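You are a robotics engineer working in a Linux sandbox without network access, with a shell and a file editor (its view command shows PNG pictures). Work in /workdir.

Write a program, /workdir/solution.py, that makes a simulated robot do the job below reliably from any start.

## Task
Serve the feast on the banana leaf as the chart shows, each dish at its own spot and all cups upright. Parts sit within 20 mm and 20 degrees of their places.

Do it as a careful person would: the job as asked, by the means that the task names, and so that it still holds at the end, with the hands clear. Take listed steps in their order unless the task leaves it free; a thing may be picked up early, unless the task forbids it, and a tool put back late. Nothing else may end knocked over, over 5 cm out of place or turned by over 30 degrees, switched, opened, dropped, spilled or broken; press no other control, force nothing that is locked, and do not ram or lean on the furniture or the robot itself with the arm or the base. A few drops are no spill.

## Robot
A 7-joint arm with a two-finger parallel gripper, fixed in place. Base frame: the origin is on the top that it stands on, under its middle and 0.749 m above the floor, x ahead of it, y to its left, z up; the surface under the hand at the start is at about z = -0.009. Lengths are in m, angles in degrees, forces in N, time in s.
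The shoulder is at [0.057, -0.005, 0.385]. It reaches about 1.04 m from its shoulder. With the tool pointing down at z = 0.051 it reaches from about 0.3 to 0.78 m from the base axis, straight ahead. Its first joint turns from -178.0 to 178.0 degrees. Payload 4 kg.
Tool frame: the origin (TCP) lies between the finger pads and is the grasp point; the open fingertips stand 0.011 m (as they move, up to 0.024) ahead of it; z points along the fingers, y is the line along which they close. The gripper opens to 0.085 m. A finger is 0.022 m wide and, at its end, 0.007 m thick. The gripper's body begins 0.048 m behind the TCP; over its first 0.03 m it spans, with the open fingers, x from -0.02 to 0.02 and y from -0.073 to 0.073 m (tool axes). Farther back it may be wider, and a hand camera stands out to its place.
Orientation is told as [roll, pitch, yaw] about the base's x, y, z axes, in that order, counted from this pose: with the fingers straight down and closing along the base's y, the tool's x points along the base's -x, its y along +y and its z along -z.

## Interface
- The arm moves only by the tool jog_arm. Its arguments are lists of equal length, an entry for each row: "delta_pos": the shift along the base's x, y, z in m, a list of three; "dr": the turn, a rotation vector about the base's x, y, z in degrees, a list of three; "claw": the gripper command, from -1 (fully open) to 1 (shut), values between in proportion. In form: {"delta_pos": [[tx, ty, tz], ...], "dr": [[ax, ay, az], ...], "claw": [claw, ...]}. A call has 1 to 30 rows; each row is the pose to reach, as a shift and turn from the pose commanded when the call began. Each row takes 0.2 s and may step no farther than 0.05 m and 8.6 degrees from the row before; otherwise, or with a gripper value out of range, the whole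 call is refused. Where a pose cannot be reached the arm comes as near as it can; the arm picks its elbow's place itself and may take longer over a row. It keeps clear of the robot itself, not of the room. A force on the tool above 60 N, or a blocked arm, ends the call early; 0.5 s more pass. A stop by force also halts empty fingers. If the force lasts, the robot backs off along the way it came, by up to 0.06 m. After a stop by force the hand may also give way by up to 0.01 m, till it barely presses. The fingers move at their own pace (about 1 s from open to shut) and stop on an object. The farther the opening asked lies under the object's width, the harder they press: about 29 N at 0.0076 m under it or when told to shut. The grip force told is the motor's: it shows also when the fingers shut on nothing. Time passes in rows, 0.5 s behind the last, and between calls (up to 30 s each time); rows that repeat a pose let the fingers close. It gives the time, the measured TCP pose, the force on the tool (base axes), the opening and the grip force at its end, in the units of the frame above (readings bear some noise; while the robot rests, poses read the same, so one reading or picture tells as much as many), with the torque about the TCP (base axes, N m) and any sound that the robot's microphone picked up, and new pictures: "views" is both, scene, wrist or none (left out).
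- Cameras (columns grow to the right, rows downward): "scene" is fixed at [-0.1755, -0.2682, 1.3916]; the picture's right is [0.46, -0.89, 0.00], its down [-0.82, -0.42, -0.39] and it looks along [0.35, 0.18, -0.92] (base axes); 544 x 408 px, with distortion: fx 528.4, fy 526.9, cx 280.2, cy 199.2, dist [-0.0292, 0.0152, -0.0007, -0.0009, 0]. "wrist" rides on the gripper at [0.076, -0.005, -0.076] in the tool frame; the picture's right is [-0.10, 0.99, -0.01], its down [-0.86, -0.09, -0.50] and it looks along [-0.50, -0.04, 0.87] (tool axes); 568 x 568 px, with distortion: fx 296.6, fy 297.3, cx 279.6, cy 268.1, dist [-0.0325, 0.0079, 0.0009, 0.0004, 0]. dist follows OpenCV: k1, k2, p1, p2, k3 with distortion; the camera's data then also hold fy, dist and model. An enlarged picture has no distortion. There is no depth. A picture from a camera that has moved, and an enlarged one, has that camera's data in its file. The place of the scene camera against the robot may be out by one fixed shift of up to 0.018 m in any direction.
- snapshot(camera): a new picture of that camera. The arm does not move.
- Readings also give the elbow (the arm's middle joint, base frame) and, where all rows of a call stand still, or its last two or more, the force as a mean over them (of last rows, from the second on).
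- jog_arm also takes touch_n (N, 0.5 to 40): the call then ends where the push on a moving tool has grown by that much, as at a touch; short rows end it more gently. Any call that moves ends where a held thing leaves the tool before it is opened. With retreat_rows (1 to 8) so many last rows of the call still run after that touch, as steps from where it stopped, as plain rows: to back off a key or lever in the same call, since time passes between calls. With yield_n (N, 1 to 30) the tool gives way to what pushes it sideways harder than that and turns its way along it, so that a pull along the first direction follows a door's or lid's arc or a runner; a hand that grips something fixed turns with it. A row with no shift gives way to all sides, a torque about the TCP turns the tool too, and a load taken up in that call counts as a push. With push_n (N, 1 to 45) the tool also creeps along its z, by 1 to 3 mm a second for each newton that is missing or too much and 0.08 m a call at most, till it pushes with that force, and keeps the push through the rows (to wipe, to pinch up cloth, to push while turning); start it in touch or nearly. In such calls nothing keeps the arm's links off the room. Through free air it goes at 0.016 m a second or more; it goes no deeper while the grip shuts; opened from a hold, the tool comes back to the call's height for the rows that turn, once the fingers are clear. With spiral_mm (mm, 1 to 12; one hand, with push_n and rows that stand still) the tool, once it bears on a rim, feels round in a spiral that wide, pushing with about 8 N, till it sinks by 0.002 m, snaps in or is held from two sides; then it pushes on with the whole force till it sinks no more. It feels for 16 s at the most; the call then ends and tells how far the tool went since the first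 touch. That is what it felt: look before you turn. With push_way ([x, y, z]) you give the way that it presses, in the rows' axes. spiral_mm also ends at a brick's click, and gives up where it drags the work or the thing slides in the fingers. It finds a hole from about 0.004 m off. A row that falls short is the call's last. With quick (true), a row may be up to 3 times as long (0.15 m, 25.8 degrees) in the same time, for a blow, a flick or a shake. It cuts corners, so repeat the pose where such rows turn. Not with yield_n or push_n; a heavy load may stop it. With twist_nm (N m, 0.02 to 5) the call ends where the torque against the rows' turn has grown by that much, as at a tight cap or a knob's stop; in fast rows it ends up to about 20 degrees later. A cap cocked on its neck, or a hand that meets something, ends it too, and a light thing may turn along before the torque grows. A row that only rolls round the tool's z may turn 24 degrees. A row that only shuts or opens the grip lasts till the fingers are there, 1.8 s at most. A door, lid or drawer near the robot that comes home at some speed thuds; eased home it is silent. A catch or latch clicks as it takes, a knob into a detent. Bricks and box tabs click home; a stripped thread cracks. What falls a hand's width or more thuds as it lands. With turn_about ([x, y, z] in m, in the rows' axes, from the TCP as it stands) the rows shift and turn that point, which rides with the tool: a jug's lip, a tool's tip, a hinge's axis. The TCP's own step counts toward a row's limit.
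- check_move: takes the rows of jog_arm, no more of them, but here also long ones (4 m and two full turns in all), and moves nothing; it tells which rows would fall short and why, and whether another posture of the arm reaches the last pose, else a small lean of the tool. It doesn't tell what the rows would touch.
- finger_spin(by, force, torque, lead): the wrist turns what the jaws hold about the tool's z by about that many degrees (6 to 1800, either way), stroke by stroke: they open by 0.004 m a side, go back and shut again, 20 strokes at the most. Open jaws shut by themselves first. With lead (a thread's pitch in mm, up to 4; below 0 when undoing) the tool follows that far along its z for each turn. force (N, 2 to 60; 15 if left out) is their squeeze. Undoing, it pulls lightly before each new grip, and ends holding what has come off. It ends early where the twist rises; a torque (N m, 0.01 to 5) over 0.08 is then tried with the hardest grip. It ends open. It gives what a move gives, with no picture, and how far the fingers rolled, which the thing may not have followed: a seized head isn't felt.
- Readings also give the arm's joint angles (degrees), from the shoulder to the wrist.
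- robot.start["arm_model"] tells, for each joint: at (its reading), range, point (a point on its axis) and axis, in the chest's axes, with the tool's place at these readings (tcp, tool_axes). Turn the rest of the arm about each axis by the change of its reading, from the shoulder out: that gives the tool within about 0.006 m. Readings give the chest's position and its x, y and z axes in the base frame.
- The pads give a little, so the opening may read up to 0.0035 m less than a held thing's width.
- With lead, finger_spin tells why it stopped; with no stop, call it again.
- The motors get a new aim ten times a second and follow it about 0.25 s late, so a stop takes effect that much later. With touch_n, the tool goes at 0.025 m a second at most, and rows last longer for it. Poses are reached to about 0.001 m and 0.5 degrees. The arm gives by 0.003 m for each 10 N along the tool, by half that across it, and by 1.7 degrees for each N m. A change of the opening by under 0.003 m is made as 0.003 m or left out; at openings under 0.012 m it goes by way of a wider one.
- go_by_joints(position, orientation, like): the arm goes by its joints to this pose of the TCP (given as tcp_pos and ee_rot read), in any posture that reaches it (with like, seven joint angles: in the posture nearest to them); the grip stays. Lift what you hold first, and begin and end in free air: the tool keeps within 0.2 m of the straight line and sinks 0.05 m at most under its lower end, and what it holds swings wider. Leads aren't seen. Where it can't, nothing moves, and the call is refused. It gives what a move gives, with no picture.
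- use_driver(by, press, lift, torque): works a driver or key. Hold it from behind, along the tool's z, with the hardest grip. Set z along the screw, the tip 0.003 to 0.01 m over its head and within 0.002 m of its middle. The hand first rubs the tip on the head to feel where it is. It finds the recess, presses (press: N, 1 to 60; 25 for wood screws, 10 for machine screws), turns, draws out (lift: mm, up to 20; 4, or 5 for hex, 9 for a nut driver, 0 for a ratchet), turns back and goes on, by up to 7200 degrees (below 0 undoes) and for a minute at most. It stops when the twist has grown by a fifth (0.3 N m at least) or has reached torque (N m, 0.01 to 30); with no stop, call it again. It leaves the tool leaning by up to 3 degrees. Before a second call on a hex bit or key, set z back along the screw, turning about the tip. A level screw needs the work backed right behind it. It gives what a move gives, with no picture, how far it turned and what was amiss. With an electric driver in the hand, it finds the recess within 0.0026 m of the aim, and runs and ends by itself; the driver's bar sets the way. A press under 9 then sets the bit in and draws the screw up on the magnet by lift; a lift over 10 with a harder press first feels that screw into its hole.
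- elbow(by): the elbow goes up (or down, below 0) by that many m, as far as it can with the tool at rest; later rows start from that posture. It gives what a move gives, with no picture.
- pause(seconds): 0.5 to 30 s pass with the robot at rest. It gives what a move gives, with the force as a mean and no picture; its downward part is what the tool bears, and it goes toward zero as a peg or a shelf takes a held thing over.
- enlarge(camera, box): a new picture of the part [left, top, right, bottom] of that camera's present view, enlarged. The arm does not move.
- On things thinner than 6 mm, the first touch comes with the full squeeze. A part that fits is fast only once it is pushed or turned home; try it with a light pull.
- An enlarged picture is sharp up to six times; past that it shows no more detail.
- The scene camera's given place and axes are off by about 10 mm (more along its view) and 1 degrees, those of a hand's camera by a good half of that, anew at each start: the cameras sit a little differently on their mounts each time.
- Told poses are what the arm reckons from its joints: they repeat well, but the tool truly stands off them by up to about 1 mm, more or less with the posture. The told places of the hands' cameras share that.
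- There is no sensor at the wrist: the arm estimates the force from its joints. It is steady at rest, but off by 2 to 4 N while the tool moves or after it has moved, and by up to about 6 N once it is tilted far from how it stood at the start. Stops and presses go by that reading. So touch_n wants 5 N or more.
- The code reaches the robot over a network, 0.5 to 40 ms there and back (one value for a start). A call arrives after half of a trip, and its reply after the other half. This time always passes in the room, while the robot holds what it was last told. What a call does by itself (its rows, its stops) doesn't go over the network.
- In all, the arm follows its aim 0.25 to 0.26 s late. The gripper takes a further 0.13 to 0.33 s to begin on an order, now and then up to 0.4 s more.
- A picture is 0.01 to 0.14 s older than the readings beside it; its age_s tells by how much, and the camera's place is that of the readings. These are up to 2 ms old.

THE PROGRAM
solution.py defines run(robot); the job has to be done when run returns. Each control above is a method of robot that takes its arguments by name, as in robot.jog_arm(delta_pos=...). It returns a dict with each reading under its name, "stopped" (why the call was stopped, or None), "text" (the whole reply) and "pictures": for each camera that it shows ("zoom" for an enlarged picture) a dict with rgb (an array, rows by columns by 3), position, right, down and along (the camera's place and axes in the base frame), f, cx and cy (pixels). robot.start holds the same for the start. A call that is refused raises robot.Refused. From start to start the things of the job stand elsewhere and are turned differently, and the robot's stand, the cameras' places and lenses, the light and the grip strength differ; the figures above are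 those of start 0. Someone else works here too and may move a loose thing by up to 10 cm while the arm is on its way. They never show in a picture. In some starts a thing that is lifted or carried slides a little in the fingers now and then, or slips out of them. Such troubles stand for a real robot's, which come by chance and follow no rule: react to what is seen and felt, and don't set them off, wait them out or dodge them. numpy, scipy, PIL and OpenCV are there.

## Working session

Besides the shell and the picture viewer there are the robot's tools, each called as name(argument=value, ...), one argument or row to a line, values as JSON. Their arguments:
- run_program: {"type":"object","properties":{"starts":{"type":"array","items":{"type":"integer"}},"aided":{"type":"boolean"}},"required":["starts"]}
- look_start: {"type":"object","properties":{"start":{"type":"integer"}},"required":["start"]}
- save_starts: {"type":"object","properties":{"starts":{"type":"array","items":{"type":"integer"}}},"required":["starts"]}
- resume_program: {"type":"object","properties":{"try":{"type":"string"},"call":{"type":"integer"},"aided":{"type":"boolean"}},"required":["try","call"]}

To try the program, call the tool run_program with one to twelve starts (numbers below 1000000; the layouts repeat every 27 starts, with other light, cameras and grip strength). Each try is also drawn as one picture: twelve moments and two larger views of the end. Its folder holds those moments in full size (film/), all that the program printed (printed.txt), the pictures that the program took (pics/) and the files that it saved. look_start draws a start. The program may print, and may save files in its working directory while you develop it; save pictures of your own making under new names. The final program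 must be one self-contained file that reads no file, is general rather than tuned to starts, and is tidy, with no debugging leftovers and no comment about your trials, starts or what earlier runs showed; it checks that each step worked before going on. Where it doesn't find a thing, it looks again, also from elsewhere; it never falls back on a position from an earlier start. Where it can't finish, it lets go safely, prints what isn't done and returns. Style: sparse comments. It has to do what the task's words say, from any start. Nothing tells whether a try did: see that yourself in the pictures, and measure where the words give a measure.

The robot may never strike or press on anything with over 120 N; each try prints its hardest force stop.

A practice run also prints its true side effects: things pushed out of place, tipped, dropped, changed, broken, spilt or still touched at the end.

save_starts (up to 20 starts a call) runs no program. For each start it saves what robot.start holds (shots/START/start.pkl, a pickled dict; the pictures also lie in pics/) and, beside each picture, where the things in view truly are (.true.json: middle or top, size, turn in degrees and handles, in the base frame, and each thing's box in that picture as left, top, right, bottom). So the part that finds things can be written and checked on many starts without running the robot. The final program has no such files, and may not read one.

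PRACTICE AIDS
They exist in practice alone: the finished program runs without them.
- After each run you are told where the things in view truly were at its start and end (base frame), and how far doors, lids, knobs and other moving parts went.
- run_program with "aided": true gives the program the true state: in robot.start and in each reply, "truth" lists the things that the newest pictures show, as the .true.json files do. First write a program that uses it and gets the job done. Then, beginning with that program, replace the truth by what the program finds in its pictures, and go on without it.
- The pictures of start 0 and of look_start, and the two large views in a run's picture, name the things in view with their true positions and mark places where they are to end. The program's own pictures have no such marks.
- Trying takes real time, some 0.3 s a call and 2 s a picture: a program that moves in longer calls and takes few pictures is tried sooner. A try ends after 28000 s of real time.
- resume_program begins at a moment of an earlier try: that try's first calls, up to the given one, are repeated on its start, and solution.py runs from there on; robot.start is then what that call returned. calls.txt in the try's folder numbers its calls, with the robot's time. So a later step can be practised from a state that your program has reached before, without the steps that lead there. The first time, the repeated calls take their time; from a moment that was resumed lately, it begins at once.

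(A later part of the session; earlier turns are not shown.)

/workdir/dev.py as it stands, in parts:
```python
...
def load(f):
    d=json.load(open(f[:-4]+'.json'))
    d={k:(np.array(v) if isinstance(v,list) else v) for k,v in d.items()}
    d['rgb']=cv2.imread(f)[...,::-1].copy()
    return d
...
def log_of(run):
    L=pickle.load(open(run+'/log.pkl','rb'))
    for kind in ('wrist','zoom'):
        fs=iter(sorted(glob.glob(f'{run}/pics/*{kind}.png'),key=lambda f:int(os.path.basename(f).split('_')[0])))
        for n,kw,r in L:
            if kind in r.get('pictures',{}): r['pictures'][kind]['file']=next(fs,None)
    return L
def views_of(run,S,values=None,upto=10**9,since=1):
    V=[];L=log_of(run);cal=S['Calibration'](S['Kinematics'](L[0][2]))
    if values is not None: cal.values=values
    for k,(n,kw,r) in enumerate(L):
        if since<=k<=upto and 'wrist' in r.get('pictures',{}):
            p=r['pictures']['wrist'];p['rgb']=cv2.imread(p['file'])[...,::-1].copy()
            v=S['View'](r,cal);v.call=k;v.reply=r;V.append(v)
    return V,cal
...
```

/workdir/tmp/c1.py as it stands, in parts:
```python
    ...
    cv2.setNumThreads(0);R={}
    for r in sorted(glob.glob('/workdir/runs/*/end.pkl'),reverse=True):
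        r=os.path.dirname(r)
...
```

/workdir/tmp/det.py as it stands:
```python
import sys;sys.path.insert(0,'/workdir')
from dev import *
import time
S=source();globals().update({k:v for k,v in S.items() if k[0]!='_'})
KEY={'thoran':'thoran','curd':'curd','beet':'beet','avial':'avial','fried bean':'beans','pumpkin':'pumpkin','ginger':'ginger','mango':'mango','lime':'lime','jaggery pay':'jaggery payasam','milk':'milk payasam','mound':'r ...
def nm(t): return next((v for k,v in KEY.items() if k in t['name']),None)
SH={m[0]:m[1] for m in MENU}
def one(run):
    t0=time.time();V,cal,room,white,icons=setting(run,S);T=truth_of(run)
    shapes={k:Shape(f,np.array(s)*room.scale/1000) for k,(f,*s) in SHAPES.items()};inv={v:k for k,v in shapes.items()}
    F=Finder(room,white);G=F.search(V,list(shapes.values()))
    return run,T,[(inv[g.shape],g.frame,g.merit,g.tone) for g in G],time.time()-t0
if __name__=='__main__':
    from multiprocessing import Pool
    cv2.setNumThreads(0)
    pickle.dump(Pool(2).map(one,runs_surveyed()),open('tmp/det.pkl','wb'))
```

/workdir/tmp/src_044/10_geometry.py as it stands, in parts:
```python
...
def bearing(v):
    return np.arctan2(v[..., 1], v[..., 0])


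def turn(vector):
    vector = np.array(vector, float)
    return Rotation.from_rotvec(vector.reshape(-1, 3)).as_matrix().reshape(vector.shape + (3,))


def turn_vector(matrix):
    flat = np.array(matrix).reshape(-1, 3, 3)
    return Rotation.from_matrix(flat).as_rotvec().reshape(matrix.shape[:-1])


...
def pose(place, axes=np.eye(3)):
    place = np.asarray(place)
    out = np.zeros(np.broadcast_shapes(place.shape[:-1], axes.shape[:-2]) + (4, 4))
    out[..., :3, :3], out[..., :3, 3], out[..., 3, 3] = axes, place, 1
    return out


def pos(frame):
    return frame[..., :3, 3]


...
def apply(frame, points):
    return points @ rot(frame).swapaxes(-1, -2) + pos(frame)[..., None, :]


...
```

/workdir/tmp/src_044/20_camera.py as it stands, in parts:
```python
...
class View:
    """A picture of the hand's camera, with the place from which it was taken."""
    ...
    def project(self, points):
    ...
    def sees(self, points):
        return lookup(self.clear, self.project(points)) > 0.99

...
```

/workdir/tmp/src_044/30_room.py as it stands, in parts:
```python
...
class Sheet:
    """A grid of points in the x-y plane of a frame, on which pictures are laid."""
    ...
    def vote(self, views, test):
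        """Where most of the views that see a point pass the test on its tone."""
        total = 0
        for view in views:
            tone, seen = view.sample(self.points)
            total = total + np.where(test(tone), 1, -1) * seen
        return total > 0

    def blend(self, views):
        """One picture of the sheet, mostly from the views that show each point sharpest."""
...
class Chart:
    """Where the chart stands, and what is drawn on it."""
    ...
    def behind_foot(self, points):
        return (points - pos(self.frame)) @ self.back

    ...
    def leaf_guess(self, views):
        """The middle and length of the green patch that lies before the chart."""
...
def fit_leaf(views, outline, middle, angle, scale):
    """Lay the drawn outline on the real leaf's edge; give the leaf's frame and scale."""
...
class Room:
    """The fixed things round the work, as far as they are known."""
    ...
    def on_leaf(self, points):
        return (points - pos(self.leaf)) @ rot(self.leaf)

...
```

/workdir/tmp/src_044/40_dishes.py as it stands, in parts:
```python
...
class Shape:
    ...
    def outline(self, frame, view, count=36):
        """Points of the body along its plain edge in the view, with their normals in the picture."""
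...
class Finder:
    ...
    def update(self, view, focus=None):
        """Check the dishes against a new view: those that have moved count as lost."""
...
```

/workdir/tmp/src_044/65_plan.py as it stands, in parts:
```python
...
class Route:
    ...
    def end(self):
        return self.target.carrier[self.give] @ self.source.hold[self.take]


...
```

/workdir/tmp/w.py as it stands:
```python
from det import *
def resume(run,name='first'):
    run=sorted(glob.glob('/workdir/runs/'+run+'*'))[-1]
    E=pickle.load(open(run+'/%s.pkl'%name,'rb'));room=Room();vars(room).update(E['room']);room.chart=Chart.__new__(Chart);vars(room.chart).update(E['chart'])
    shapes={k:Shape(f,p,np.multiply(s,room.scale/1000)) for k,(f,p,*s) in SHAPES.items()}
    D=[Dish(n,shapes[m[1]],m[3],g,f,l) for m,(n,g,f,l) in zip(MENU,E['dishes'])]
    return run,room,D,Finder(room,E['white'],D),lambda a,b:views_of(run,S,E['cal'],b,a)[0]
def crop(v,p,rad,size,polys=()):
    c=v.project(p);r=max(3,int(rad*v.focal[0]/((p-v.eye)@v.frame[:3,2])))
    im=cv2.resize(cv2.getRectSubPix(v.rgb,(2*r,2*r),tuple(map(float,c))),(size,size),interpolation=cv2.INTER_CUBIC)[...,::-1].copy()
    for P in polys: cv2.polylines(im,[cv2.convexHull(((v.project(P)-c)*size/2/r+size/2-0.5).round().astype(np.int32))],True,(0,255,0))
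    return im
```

```bash
cd /workdir && cat dev.py; cat runs/044_start829/pics/006_wrist.json; ls runs/040_start370 runs/027_start235; cat src/99_dev.py; cat tmp/x14.py; cat build.sh
```

```text
import json,glob,cv2,numpy as np,os
from tile import tile
np.set_printoptions(precision=4,suppress=True,linewidth=200)
def load(f):
    d=json.load(open(f[:-4]+'.json'))
    d={k:(np.array(v) if isinstance(v,list) else v) for k,v in d.items()}
    d['rgb']=cv2.imread(f)[...,::-1].copy()
    return d
def pics(run,kind='wrist'):
    return [load(f) for f in sorted(glob.glob(f'{run}/pics/*{kind}.png'))]
def truth(s):
    return json.load(open(f'/workdir/shots/{s%27}/pics/000_scene.true.json'))['things']
import pickle
def source(*extra):
    g={'note':print,'__name__':'__main__'}
    for f in sorted(glob.glob(__import__('os').environ.get('SRC','/workdir/src')+'/[0-8]*.py'))+list(extra):
        exec(compile(open(f).read(),f,'exec'),g)
    return g
def log_of(run):
    L=pickle.load(open(run+'/log.pkl','rb'))
    for kind in ('wrist','zoom'):
        fs=iter(sorted(glob.glob(f'{run}/pics/*{kind}.png'),key=lambda f:int(os.path.basename(f).split('_')[0])))
        for n,kw,r in L:
            if kind in r.get('pictures',{}): r['pictures'][kind]['file']=next(fs,None)
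    return L
def views_of(run,S,values=None,upto=10**9,since=1):
    V=[];L=log_of(run);cal=S['Calibration'](S['Kinematics'](L[0][2]))
    if values is not None: cal.values=values
    for k,(n,kw,r) in enumerate(L):
        if since<=k<=upto and 'wrist' in r.get('pictures',{}):
            p=r['pictures']['wrist'];p['rgb']=cv2.imread(p['file'])[...,::-1].copy()
            v=S['View'](r,cal);v.call=k;v.reply=r;V.append(v)
    return V,cal
def runs_surveyed(): return sorted(glob.glob('/workdir/runs/01[12]_*'))
def truth_of(run,upto=10**9):
    T=[]
    for n,kw,r in log_of(run)[:upto]:
        for t in r.get('truth',[]) or []:
            if not any(o['name']==t['name'] and np.linalg.norm(np.subtract(o.get('centre',o.get('top')),t.get('centre',t.get('top'))))<0.01 for o in T): T.append(t)
    return T
def survey(run,S,upto=10**9):
    V,cal=views_of(run,S,upto=upto);f=run+'/cal.pkl'
    if not os.path.exists(f):
        pts=cal.adjust(V);pickle.dump((cal.values,pts),open(f,'wb'))
    cal.values,pts=pickle.load(open(f,'rb'))
    for v,F in zip(V,cal.cameras(V)): v.frame=F
    return V,cal,pts
def setting(run,S,upto=10**9):
    V,cal,pts=survey(run,S,upto);room=S['Room']();room.chart=S['Chart'](V,pts);f=run+'/room.pkl'
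    if not os.path.exists(f):
        white,outline,icons=room.chart.read(V);room.measure(V,outline)
        pickle.dump((white,[vars(i) for i in icons],{k:v for k,v in vars(room).items() if k!='chart'}),open(f,'wb'))
    white,ic,d=pickle.load(open(f,'rb'));vars(room).update(d)
    return V,cal,room,white,[S['Icon'](**i) for i in ic]
{"position": [0.2986, 0.2782, 0.5591], "right": [0.8002, -0.5982, 0.0452], "down": [-0.5998, -0.7988, 0.046], "along": [0.0086, -0.0639, -0.998], "f": 257.6, "cx": 270.3, "cy": 288.4, "fy": 258.6, "dist": [-0.0681, 0.0292, -0.0002, -0.0004, 0], "model": "radial", "age_s": 0.117}runs/027_start235:
calls.txt
dev.txt
end.pkl
film
film.png
first.pkl
log.pkl
pics
printed.txt
solution.py

runs/040_start370:
calls.txt
dev.txt
film
film.png
first.pkl
log.pkl
pics
printed.txt
solution.py


_run = run
LIMIT = 1400
PEEK = False
class Enough(BaseException): pass
def run(robot):
    import pickle, time
    log = [('start', {}, robot.start)]
    class Spy:
        start, Refused = robot.start, robot.Refused
        def __getattr__(self, name):
            def call(**kw):
                if len(log) > LIMIT: raise Enough()
                try:
                    r = getattr(robot, name)(**kw)
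                except robot.Refused as e:
                    log.append((name, kw, {'refused': str(e)})); raise
                log.append((name, kw, r))
                return r
            return call
    import builtins
    out = open('dev.txt', 'w')
    t0 = time.time()
    def note(*a):
        out.write('[%d %.0fs] ' % (len(log) - 1, time.time() - t0) + ' '.join(map(str, a)) + '\n'); out.flush()
    globals()['note'] = note
    def keep(scout, name='first'):
        room = scout.room
        pickle.dump(dict(call=len(log) - 1, cal=scout.arm.calibration.values, white=scout.finder.white, chart=vars(room.chart),
                         room={k: v for k, v in vars(room).items() if k != 'chart'},
                         dishes=[(d.name, d.goal, d.frame, d.lost) for d in scout.dishes]), open(name + '.pkl', 'wb'))
    globals()['keep'] = keep
    np.set_printoptions(precision=4, suppress=True, linewidth=200)
    try:
        _run(Spy())
    except Enough:
        print('DEV call limit')
    finally:
        note('end cpu', time.process_time())
        for _, _, r in log:
            for p in r.get('pictures', {}).values():
                p.pop('rgb', None)
        pickle.dump(log, open('log.pkl', 'wb'))


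def _stop(self):
    raise Enough()
Feast.serve = _stop
Feast.__init__ = lambda self, *a: None
#!/bin/bash
# build.sh [final]
cd /workdir
if [ "$1" = final ]; then cat src/[0-8]*.py | grep -v '# DEV' > solution.py; else cat src/[0-8]*.py $EXTRA src/99_dev.py > solution.py; fi
python3 -m py_compile solution.py && wc -l solution.py
```

```bash
cd /workdir && python3 - <<'E'
from PIL import Image,ImageDraw
import glob
f=sorted(glob.glob('runs/044_start829/pics/*_wrist.png'))[1:19]
W=Image.new('RGB',(6*300,900))
for i,x in enumerate(f):
    im=Image.open(x).convert('RGB').resize((300,300),Image.LANCZOS);ImageDraw.Draw(im).text((5,5),x.split('/')[-1],fill=(255,0,0));W.paste(im,(300*(i%6),300*(i//6)))
W.save('tmp/l2.png')
E
```

```text
(no output)
```

View /workdir/tmp/l2.png

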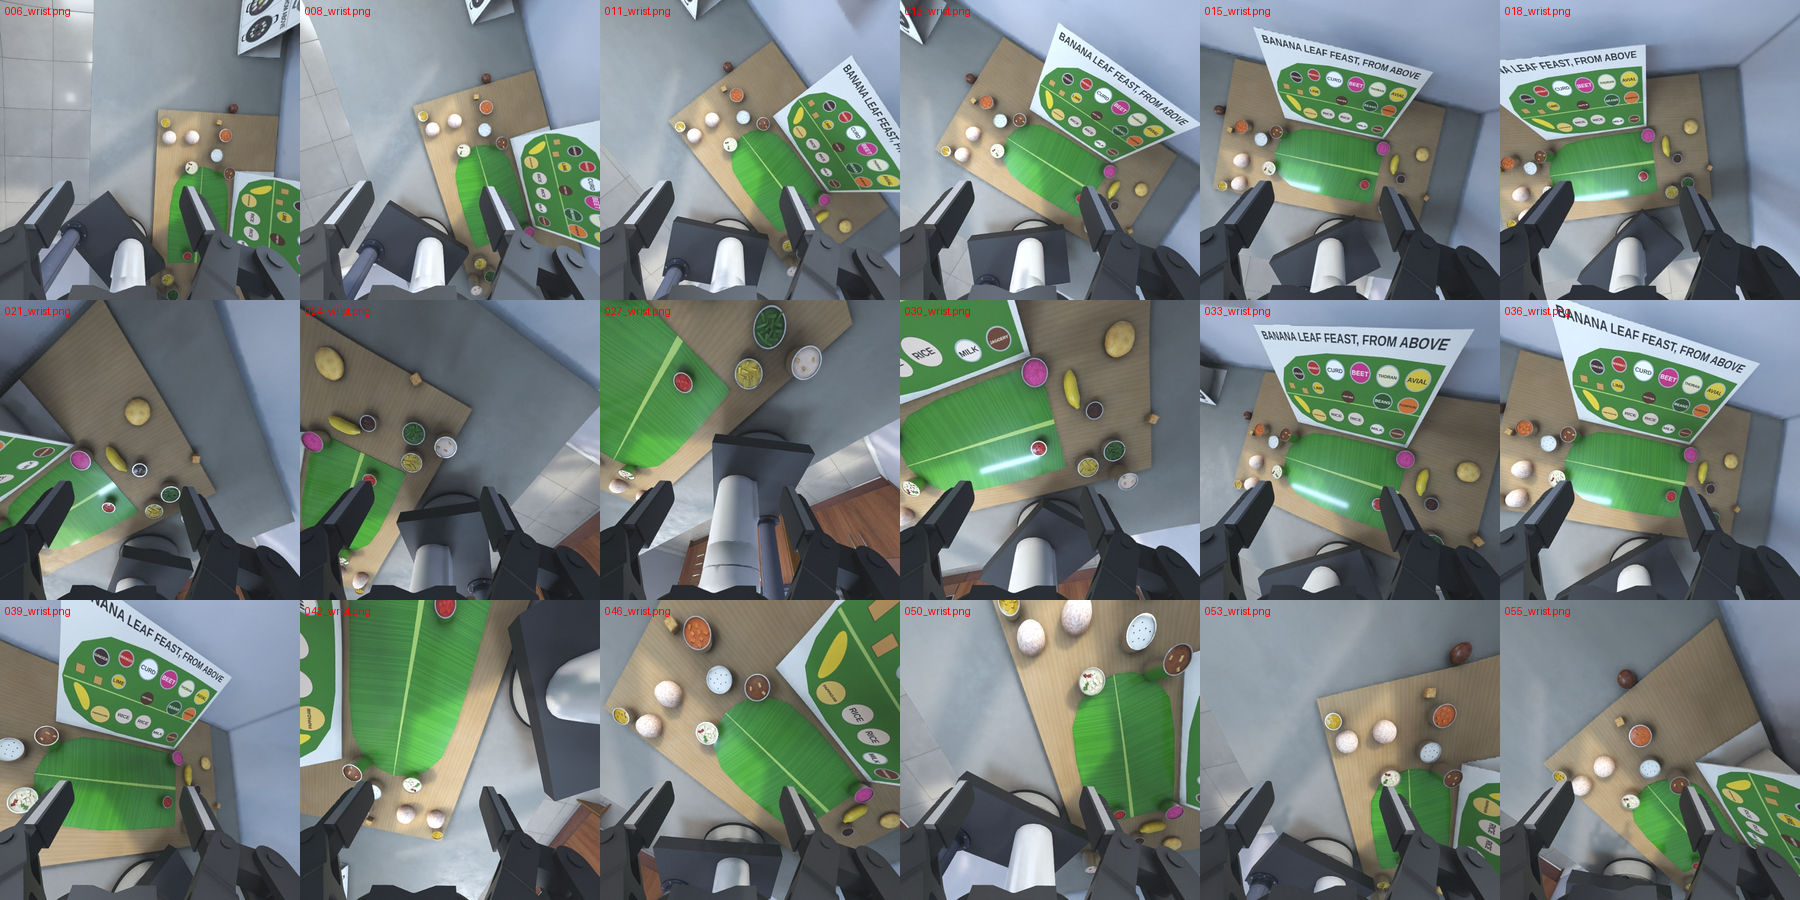

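```bash
cd /workdir
EXTRA=tmp/x14.py ./build.sh
```

```text
2077 solution.py
```

run_program(
  starts=[829],
  aided=true,
)

```text
start 829: the program ran to its end; ended at 102 s after 40 calls; force stops 0; side effects: none; picture: runs/045_start829/film.png
truly, at the start (base frame, m): thoran cup middle [0.421, 0.083, 0.021], turned -179.0 degrees; curd relish cup middle [0.532, 0.06, 0.02], turned 66.0 degrees; beetroot relish cup middle [0.288, -0.342, 0.022], turned 157.0 degrees; avial cup middle [0.065, -0.245, 0.02], turned 49.0 degrees; fried bean cup middle [0.042, -0.313, 0.02], turned -30.0 degrees; pumpkin curry cup middle [0.607, 0.103, 0.02], turned -50.0 degrees; ginger pickle cup middle [0.141, -0.356, 0.017], turned 21.0 degrees; mango pickle cup middle [0.192, -0.215, 0.019], turned -83.0 degrees; lime pickle cup middle [0.443, 0.286, 0.017], turned -9.0 degrees; jaggery payasam tumbler middle [0.519, -0.017, 0.034], turned -36.0 degrees; milk payasam tumbler middle [-0.025, -0.277, 0.033], turned 76.0 degrees; red rice mound middle [0.423, 0.23, 0.024], turned 176.0 degrees; red rice mound middle [0.498, 0.175, 0.024], turned 63.0 degrees; small pappadam middle [0.185, -0.489, 0.015], turned -172.0 degrees; rice fritter middle [0.716, 0.164, 0.008], turned 172.0 degrees; jaggery banana chunk middle [0.624, 0.157, 0.014], turned -50.0 degrees
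truly, at the end (base frame, m): thoran cup middle [0.421, 0.083, 0.021], turned -179.0 degrees; curd relish cup middle [0.532, 0.06, 0.02], turned 66.0 degrees; beetroot relish cup middle [0.288, -0.342, 0.022], turned 157.0 degrees; avial cup middle [0.065, -0.245, 0.02], turned 49.0 degrees; fried bean cup middle [0.042, -0.313, 0.02], turned -30.0 degrees; pumpkin curry cup middle [0.607, 0.103, 0.02], turned -50.0 degrees; ginger pickle cup middle [0.141, -0.356, 0.017], turned 21.0 degrees; mango pickle cup middle [0.192, -0.215, 0.019], turned -83.0 degrees; lime pickle cup middle [0.443, 0.286, 0.017], turned -9.0 degrees; jaggery payasam tumbler middle [0.519, -0.017, 0.034], turned -36.0 degrees; milk payasam tumbler middle [-0.025, -0.277, 0.033], turned 76.0 degrees; red rice mound middle [0.423, 0.23, 0.024], turned 176.0 degrees; red rice mound middle [0.498, 0.175, 0.024], turned 63.0 degrees; small pappadam middle [0.185, -0.489, 0.015], turned -172.0 degrees; rice fritter middle [0.716, 0.164, 0.008], turned 172.0 degrees; jaggery banana chunk middle [0.624, 0.157, 0.014], turned -50.0 degrees
DEV call limit
```

```bash
cd /workdir/tmp && cat > lf1.py <<'E'
from w import *
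run=sys.argv[1]
R=sorted(glob.glob('/workdir/runs/'+run+'*'))[-1]
E=pickle.load(open(R+'/first.pkl','rb'))
_,room,D,F,views=resume(run)
V=views(1,E['call'])[:18]
print(len(V),pos(room.leaf),np.degrees(bearing(room.leaf[:3,0])),room.scale,room.board,np.degrees(bearing(room.chart.right)))
print(room.chart.leaf_guess(V),room.chart.leaf_guess(V[:6]))
sheet=Sheet(pose(0.007*Z),(-0.2,-0.6),(0.8,0.4),0.002)
tone=sheet.blend(V);im=np.clip(np.exp(tone)-12,0,255).astype(np.uint8)[...,::-1].copy()
m=sheet.vote(V,is_green)&(room.chart.behind_foot(sheet.points)<0)
P=apply(room.leaf,np.c_[room.outline,0*room.outline[:,0]])
cv2.polylines(im,[((P[:,:2]-sheet.low)/sheet.step).astype(np.int32)],True,(0,0,255))
cv2.imwrite('l3.png',np.hstack([im,cv2.cvtColor(m.astype(np.uint8)*255,cv2.COLOR_GRAY2BGR)]))
E
python3 lf1.py 045_start829; cat ../runs/045_start829/dev.txt | head
```

```text
18 [ 0.3317 -0.1186  0.0074] -128.9620190474301 0.9956725641710344 [np.float64(0.442), np.float64(0.444), np.float64(0.198)] -128.88440568633612
(array([ 0.3315, -0.1187,  0.007 ]), np.float64(0.428102113990452)) (array([ 0.3315, -0.1187,  0.007 ]), np.float64(0.4280268141206587))
[1 1s] travel 0.9 True [ 0.87  0.33  0.46 -0.   -0.42 -0.  ]
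[5 7s] travel 0.0 False [ 0.52  0.33  0.46  0.   -0.42  0.  ]
[7 9s] travel 0.0 False [ 0.17  0.33  0.46  0.   -0.42  0.  ]
[9 11s] travel 0.0 False [-0.17  0.33  0.46 -0.   -0.42 -0.  ]
[11 13s] travel 0.0 False [-0.52  0.33  0.46 -0.   -0.42 -0.  ]
[13 15s] travel 0.0 False [-0.87  0.33  0.46  0.   -0.42  0.  ]
[15 17s] travel 0.02 False [-1.33  0.46  0.26  0.03 -0.11 -0.01]
[17 22s] travel 0.06 False [-1.81  0.31  0.26  0.03 -0.11 -0.02]
[19 26s] travel 0.9 False [-1.49  0.19  0.27  0.04  0.19 -0.03]
[21 30s] travel 0.0 False [-1.02  0.29  0.26  0.03 -0.11 -0.02]
```

View /workdir/tmp/l3.png

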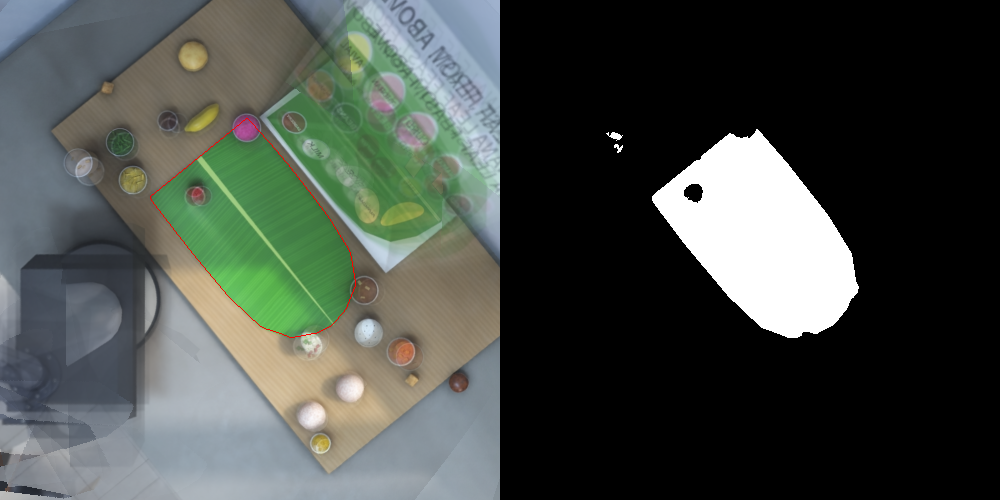

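```bash
cd /workdir/tmp && cat > lf2.py <<'E'
from w import *
_,room,D,F,views=resume('045_start829')
E=pickle.load(open('/workdir/runs/045_start829/first.pkl','rb'))
def light_view(f):
    p=load(f);v=View.__new__(View);v.rgb=p['rgb'];v.focal=np.array([p['f'],p['fy']]);v.middle=np.array([p['cx'],p['cy']])-0.5;v.lens=np.array(p['dist'],float)
    v.frame=pose(p['position'],turn(turn_vector(np.c_[p['right'],p['down'],p['along']])))@pose(E['cal'][:3],turn(E['cal'][3:6]));v.clear=np.pad(np.ones(np.subtract(v.rgb.shape[:2],6),np.float32),3);v.name=os.path.basename(f)[:3]
    return v
if __name__=='__main__':
    fs=sorted(glob.glob('/workdir/runs/044_start829/pics/*_wrist.png'))[19:]
    P=apply(room.leaf,np.c_[room.outline,0*room.outline[:,0]]);P=np.concatenate([np.linspace(a,b,5) for a,b in zip(P,np.roll(P,-1,0))])
    ims=[]
    for f in fs:
        v=light_view(f)
        if v.sees(P).mean()>0.45:
            im=v.rgb[...,::-1].copy();cv2.polylines(im,[v.project(P).round().astype(np.int32)],True,(0,0,255),2);im=cv2.resize(im,(225,225),interpolation=cv2.INTER_AREA);cv2.putText(im,v.name,(3,215),0,0.6,(0,255,255),2);ims.append(im)
    print(len(fs),len(ims))
    ims+= [0*ims[0]]*(-len(ims)%8)
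    cv2.imwrite('l4.png',np.vstack([np.hstack(ims[i:i+8]) for i in range(0,len(ims),8)]))
E
python3 lf2.py
```

```text
114 84
```

View /workdir/tmp/l4.png

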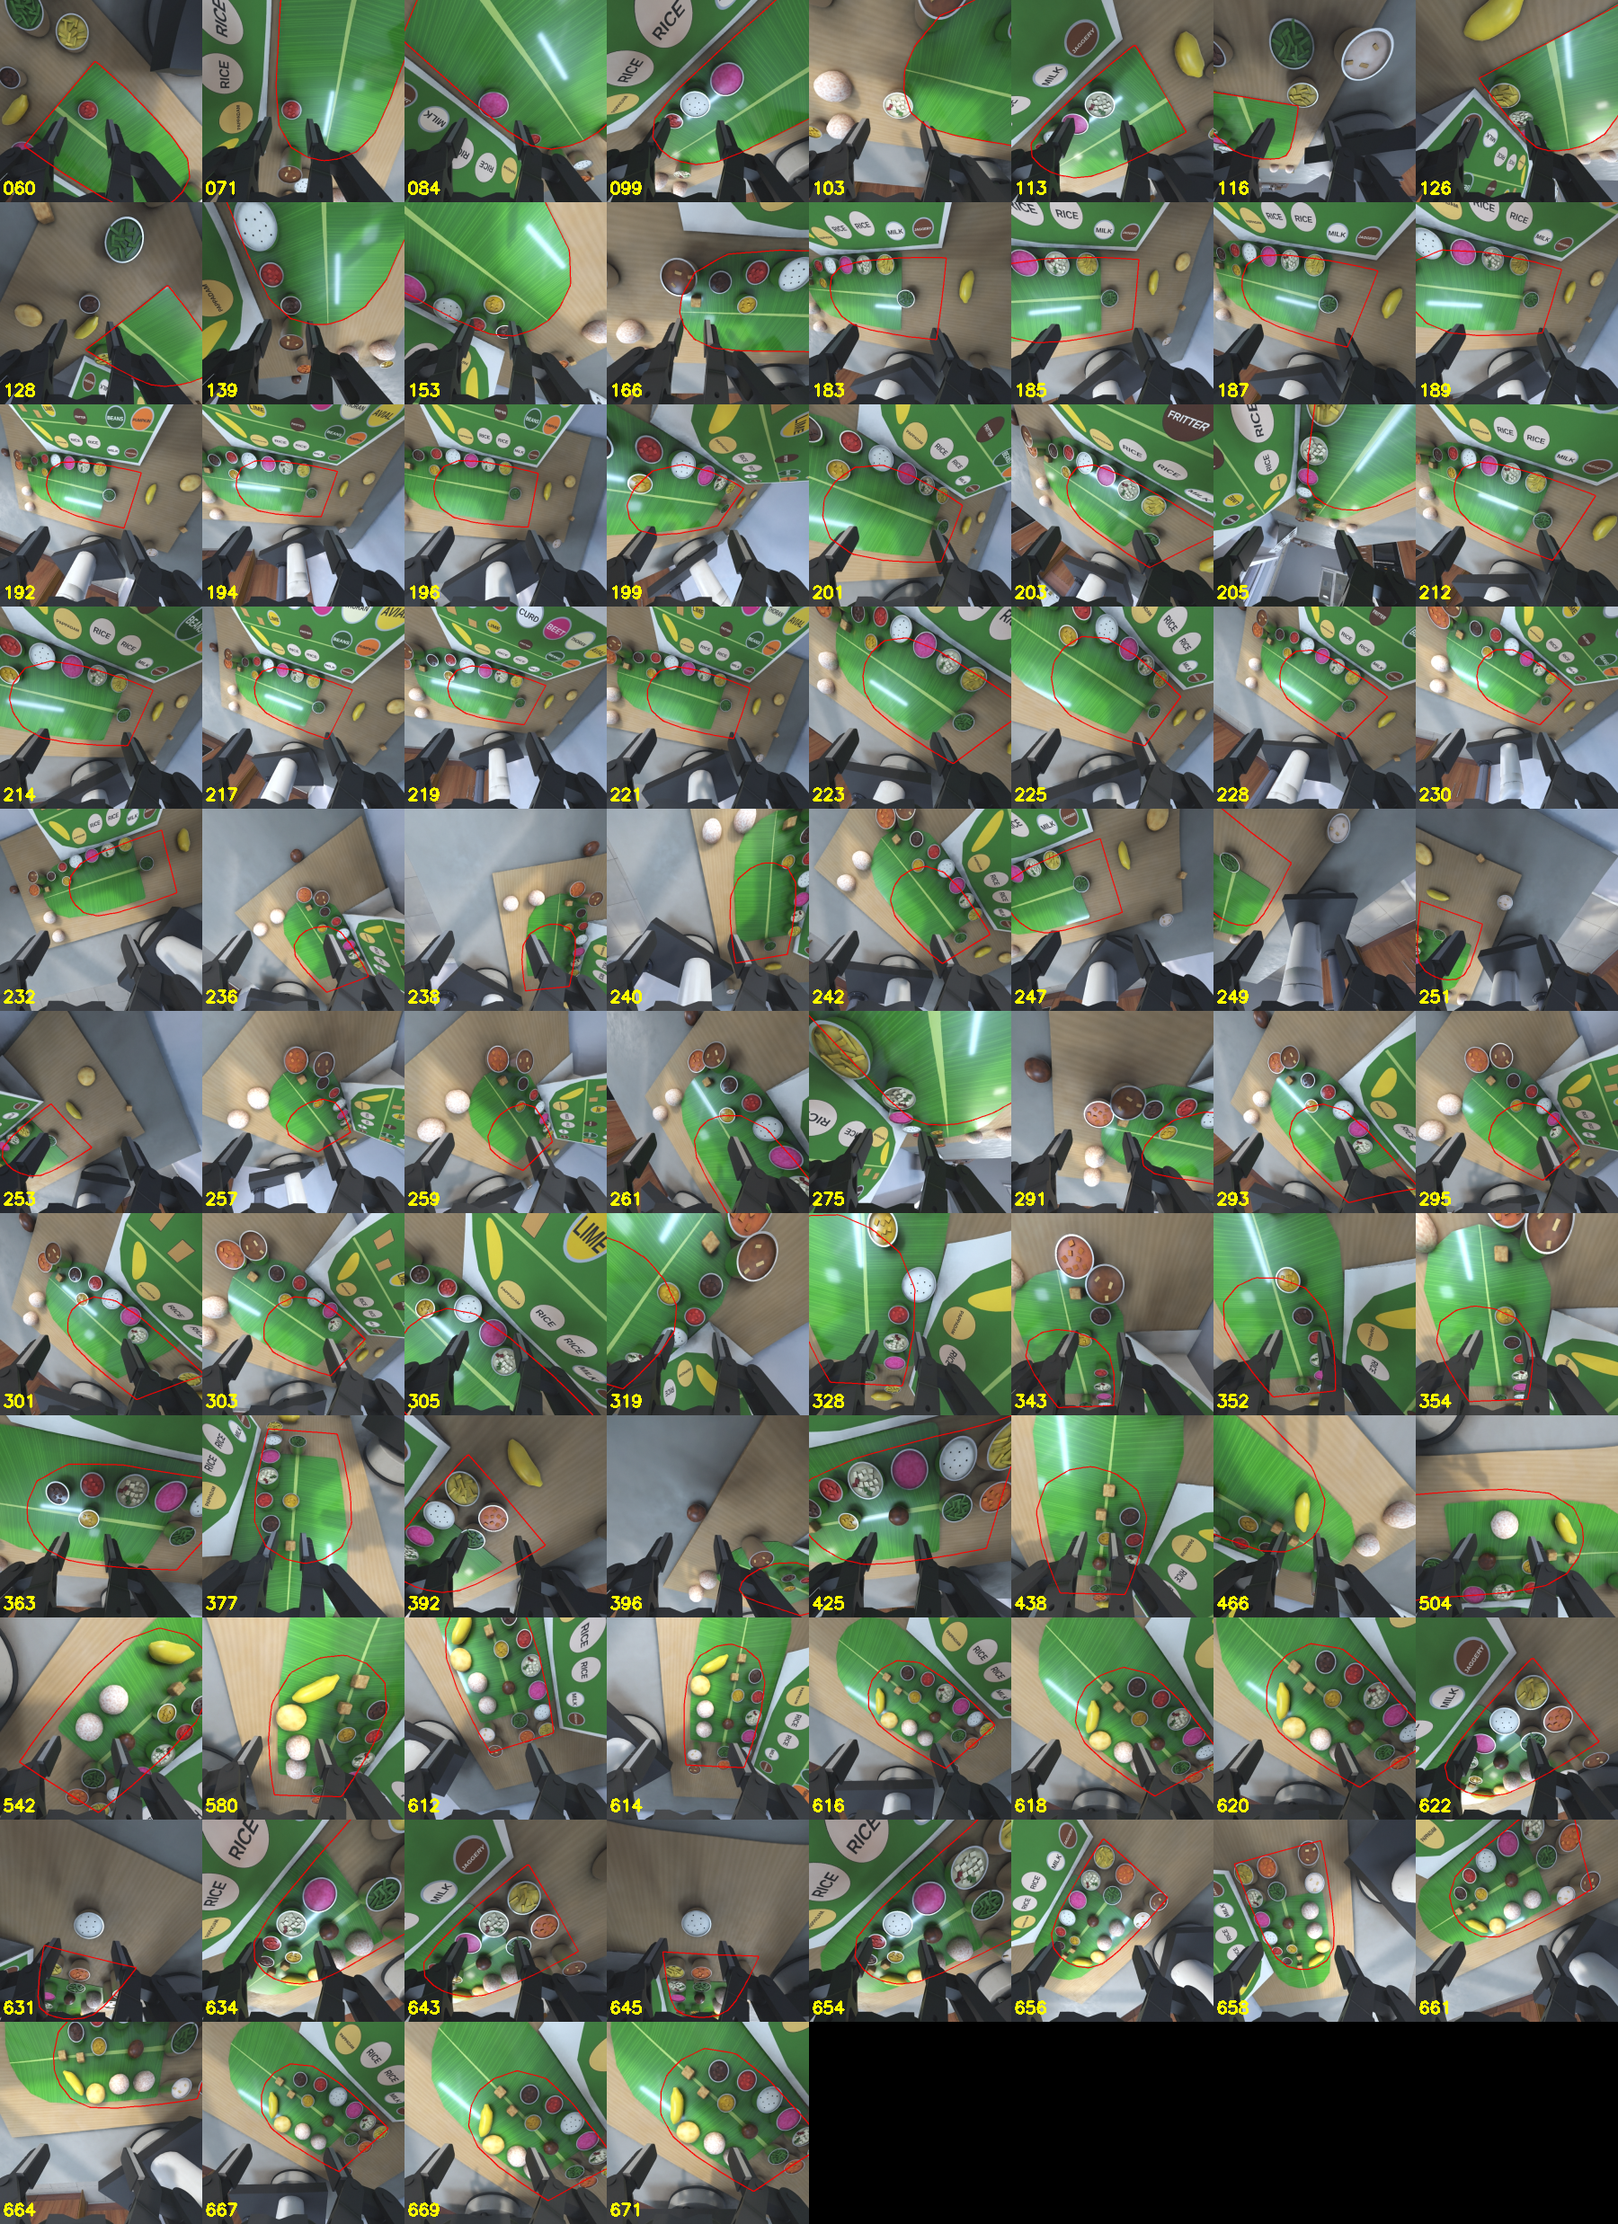

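```bash
cd /workdir/tmp && cat > lf3.py <<'E'
from lf2 import *
fs=[f for f in sorted(glob.glob('/workdir/runs/044_start829/pics/*_wrist.png')) if 150<=int(os.path.basename(f)[:3])<=185]
P=apply(room.leaf,np.c_[room.outline,0*room.outline[:,0]]);P=np.concatenate([np.linspace(a,b,5) for a,b in zip(P,np.roll(P,-1,0))])
ims=[]
for f in fs:
    v=light_view(f);print(v.name,v.eye)
    im=v.rgb[...,::-1].copy();cv2.polylines(im,[v.project(P).round().astype(np.int32)],True,(0,0,255),1);im=cv2.resize(im,(400,400),interpolation=cv2.INTER_AREA);cv2.putText(im,v.name,(3,390),0,0.6,(0,255,255),2);ims.append(im)
ims+= [0*ims[0]]*(-len(ims)%4)
cv2.imwrite('l4.png',np.vstack([np.hstack(ims[i:i+4]) for i in range(0,len(ims),4)]))
V=[light_view(f) for f in sorted(glob.glob('/workdir/runs/044_start829/pics/*_wrist.png')) if 183<=int(os.path.basename(f)[:3])<=253]
m,l=room.chart.leaf_guess(V);print(m,l)
Fr,s=fit_leaf(V,room.outline/room.scale,m,bearing(room.chart.right),room.scale);print(pos(Fr),np.degrees(bearing(Fr[:3,0])),s,room.on_leaf(pos(Fr)))
E
python3 lf3.py; sed -n 140,175p ../runs/044_start829/calls.txt | tr '\n' ';'; python3 - <<'E'
import json
for t in json.load(open('/workdir/shots/19/pics/000_scene.true.json'))['things']:
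    if not any(k in t['name'] for k in ('cup','mound','tumbler','chunk')): print(t)
E
```

```text
153 [ 0.3336 -0.0654  0.1787]
156 [0.5638 0.1126 0.1804]
166 [ 0.5226 -0.0534  0.1801]
169 [ 0.0742 -0.3831  0.1748]
177 [ 0.3562 -0.2384  0.1225]
180 [ 0.3564 -0.2375  0.1759]
183 [ 0.2901 -0.312   0.2776]
185 [ 0.3789 -0.2207  0.2792]
[ 0.4051 -0.0278  0.007 ] 0.43525844003364583
[ 0.4285 -0.041   0.0072] -131.01194747304922 0.996212093528956 [-0.1212  0.0265 -0.0001]
140 386.8 s jog_arm;141 387.8 s jog_arm;142 388.9 s jog_arm;143 389.6 s jog_arm;144 390.8 s jog_arm;145 392.1 s jog_arm;146 392.9 s jog_arm;147 400.1 s jog_arm;148 400.8 s jog_arm;149 406.0 s jog_arm;150 406.7 s jog_arm;151 412.8 s jog_arm;152 413.5 s jog_arm;153 418.7 s jog_arm;154 419.4 s jog_arm;155 424.8 s jog_arm;156 425.6 s jog_arm;157 429.7 s jog_arm;158 430.5 s jog_arm;159 436.8 s jog_arm;160 437.6 s jog_arm;161 473.1 s jog_arm;162 473.8 s jog_arm;163 479.2 s jog_arm;164 479.9 s jog_arm;165 485.3 s jog_arm;166 486.1 s jog_arm;167 491.5 s jog_arm;168 492.3 s jog_arm;169 527.2 s jog_arm;170 531.3 s jog_arm;171 532.1 s jog_arm;172 538.2 s jog_arm;173 543.5 s jog_arm;174 544.2 s jog_arm;175 549.4 s jog_arm;{'name': 'small pappadam', 'centre': [0.185, -0.489, 0.015], 'size': [0.057, 0.057, 0.019], 'yaw': -172.0, 'tilt': 0, 'foot_top_z': [0.005, 0.024], 'box': [262, 46, 281, 60]}
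{'name': 'rice fritter', 'centre': [0.716, 0.164, 0.008], 'size': [0.04, 0.04, 0.028], 'yaw': 172.0, 'tilt': 0, 'foot_top_z': [-0.006, 0.022], 'box': [57, 275, 77, 293]}
```

View /workdir/tmp/l4.png

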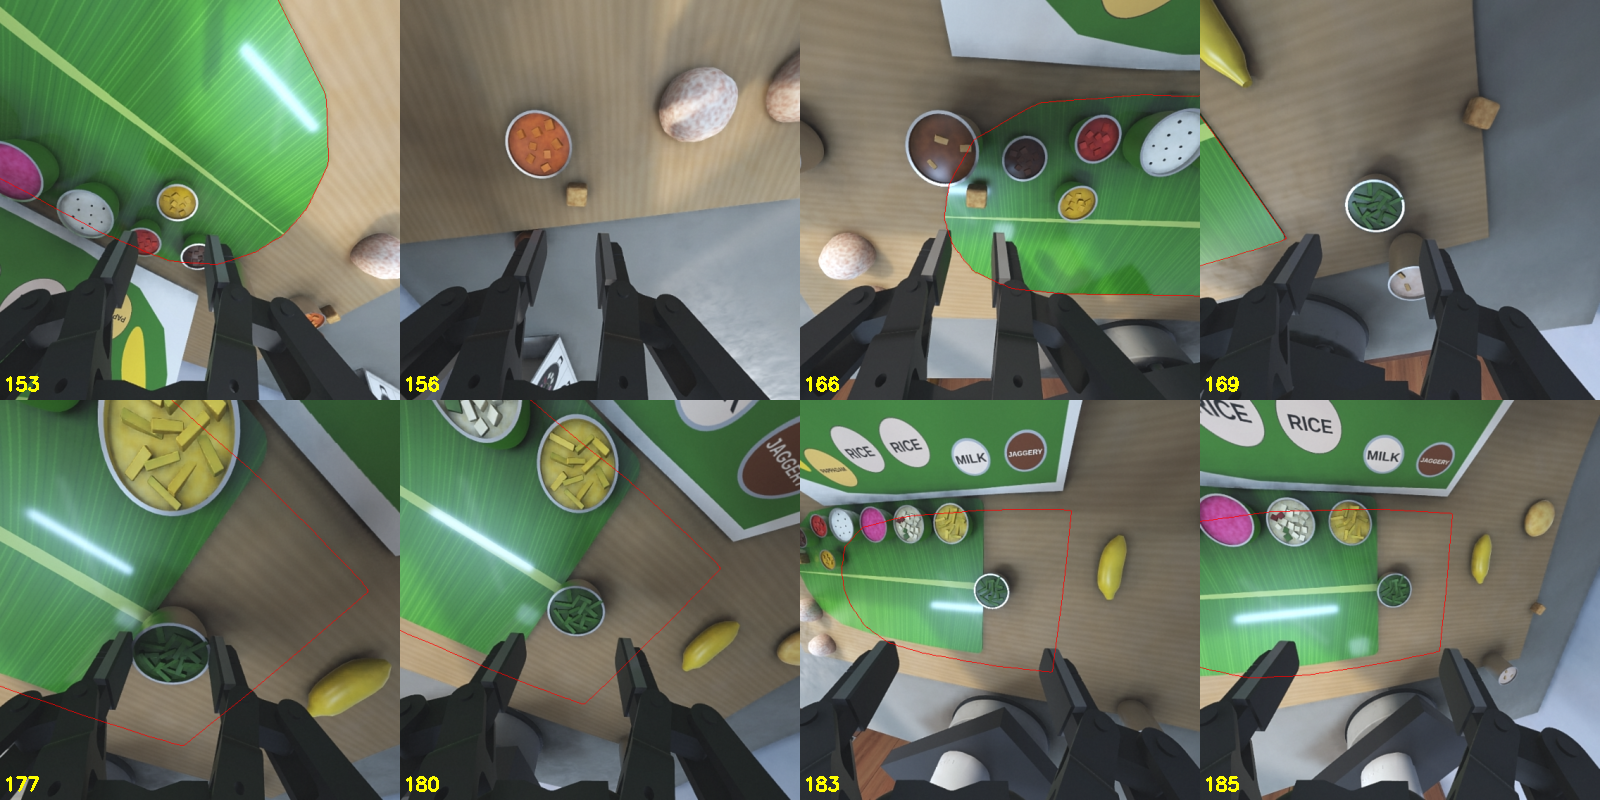

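```bash
cd /workdir
cd tmp && cat > lf4.py <<'E'
from w import *
def go(R):
    try:
        run=R.split('/')[-1];E=pickle.load(open(R+'/first.pkl','rb'))
        room=Room();vars(room).update(E['room']);room.chart=Chart.__new__(Chart);vars(room.chart).update(E['chart'])
        L=log_of(R);ks=[k for k,(n,kw,r) in enumerate(L) if 'wrist' in r.get('pictures',{})]
        V=views_of(R,S,E['cal'],10**9,ks[-7])[0]
        m,l=room.chart.leaf_guess(V)
        Fr,s=fit_leaf(V,room.outline/room.scale,m,bearing(room.chart.right),room.scale)
        return run,(1000*room.on_leaf(m)[:2]).round(0),(1000*room.on_leaf(pos(Fr))).round(1),round(np.degrees(bearing((np.linalg.inv(room.leaf)@Fr)[:3,0])),1),round(s/room.scale,3)
    except Exception as e: return R,repr(e)
if __name__=='__main__':
    from multiprocessing import Pool
    cv2.setNumThreads(0)
    runs=[os.path.dirname(f) for f in sorted(glob.glob('/workdir/runs/*/end.pkl'))]
    R=Pool(2).map(go,runs);print(len(R))
    ok=[r for r in R if len(r)==5]
    print('max',np.abs([r[2] for r in ok]).max(0),'median',np.median(np.abs([r[2] for r in ok]),0))
    for r in R:
        if len(r)<5 or np.abs(r[2]).max()>2 or abs(r[3])>0.6: print(*r)
E
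time python3 lf4.py
```

```text
76
max [13.   2.3  1.8] median [0.2 0.2 0.3]
013_start218 [-1. -3.] [ 2.3 -0.1  0.4] 0.2 1.006
/workdir/runs/028_start218 Trouble('the leaf is not in sight')
/workdir/runs/029_start232 Trouble('the leaf is not in sight')
030_start240 [  0. -11.] [ 1.3 -2.3 -0.4] 0.0 1.003
034_start271 [34. -0.] [13.  -1.6 -0.3] 0.5 0.995
real	0m14.425s
user	0m24.026s
sys	0m2.208s
```

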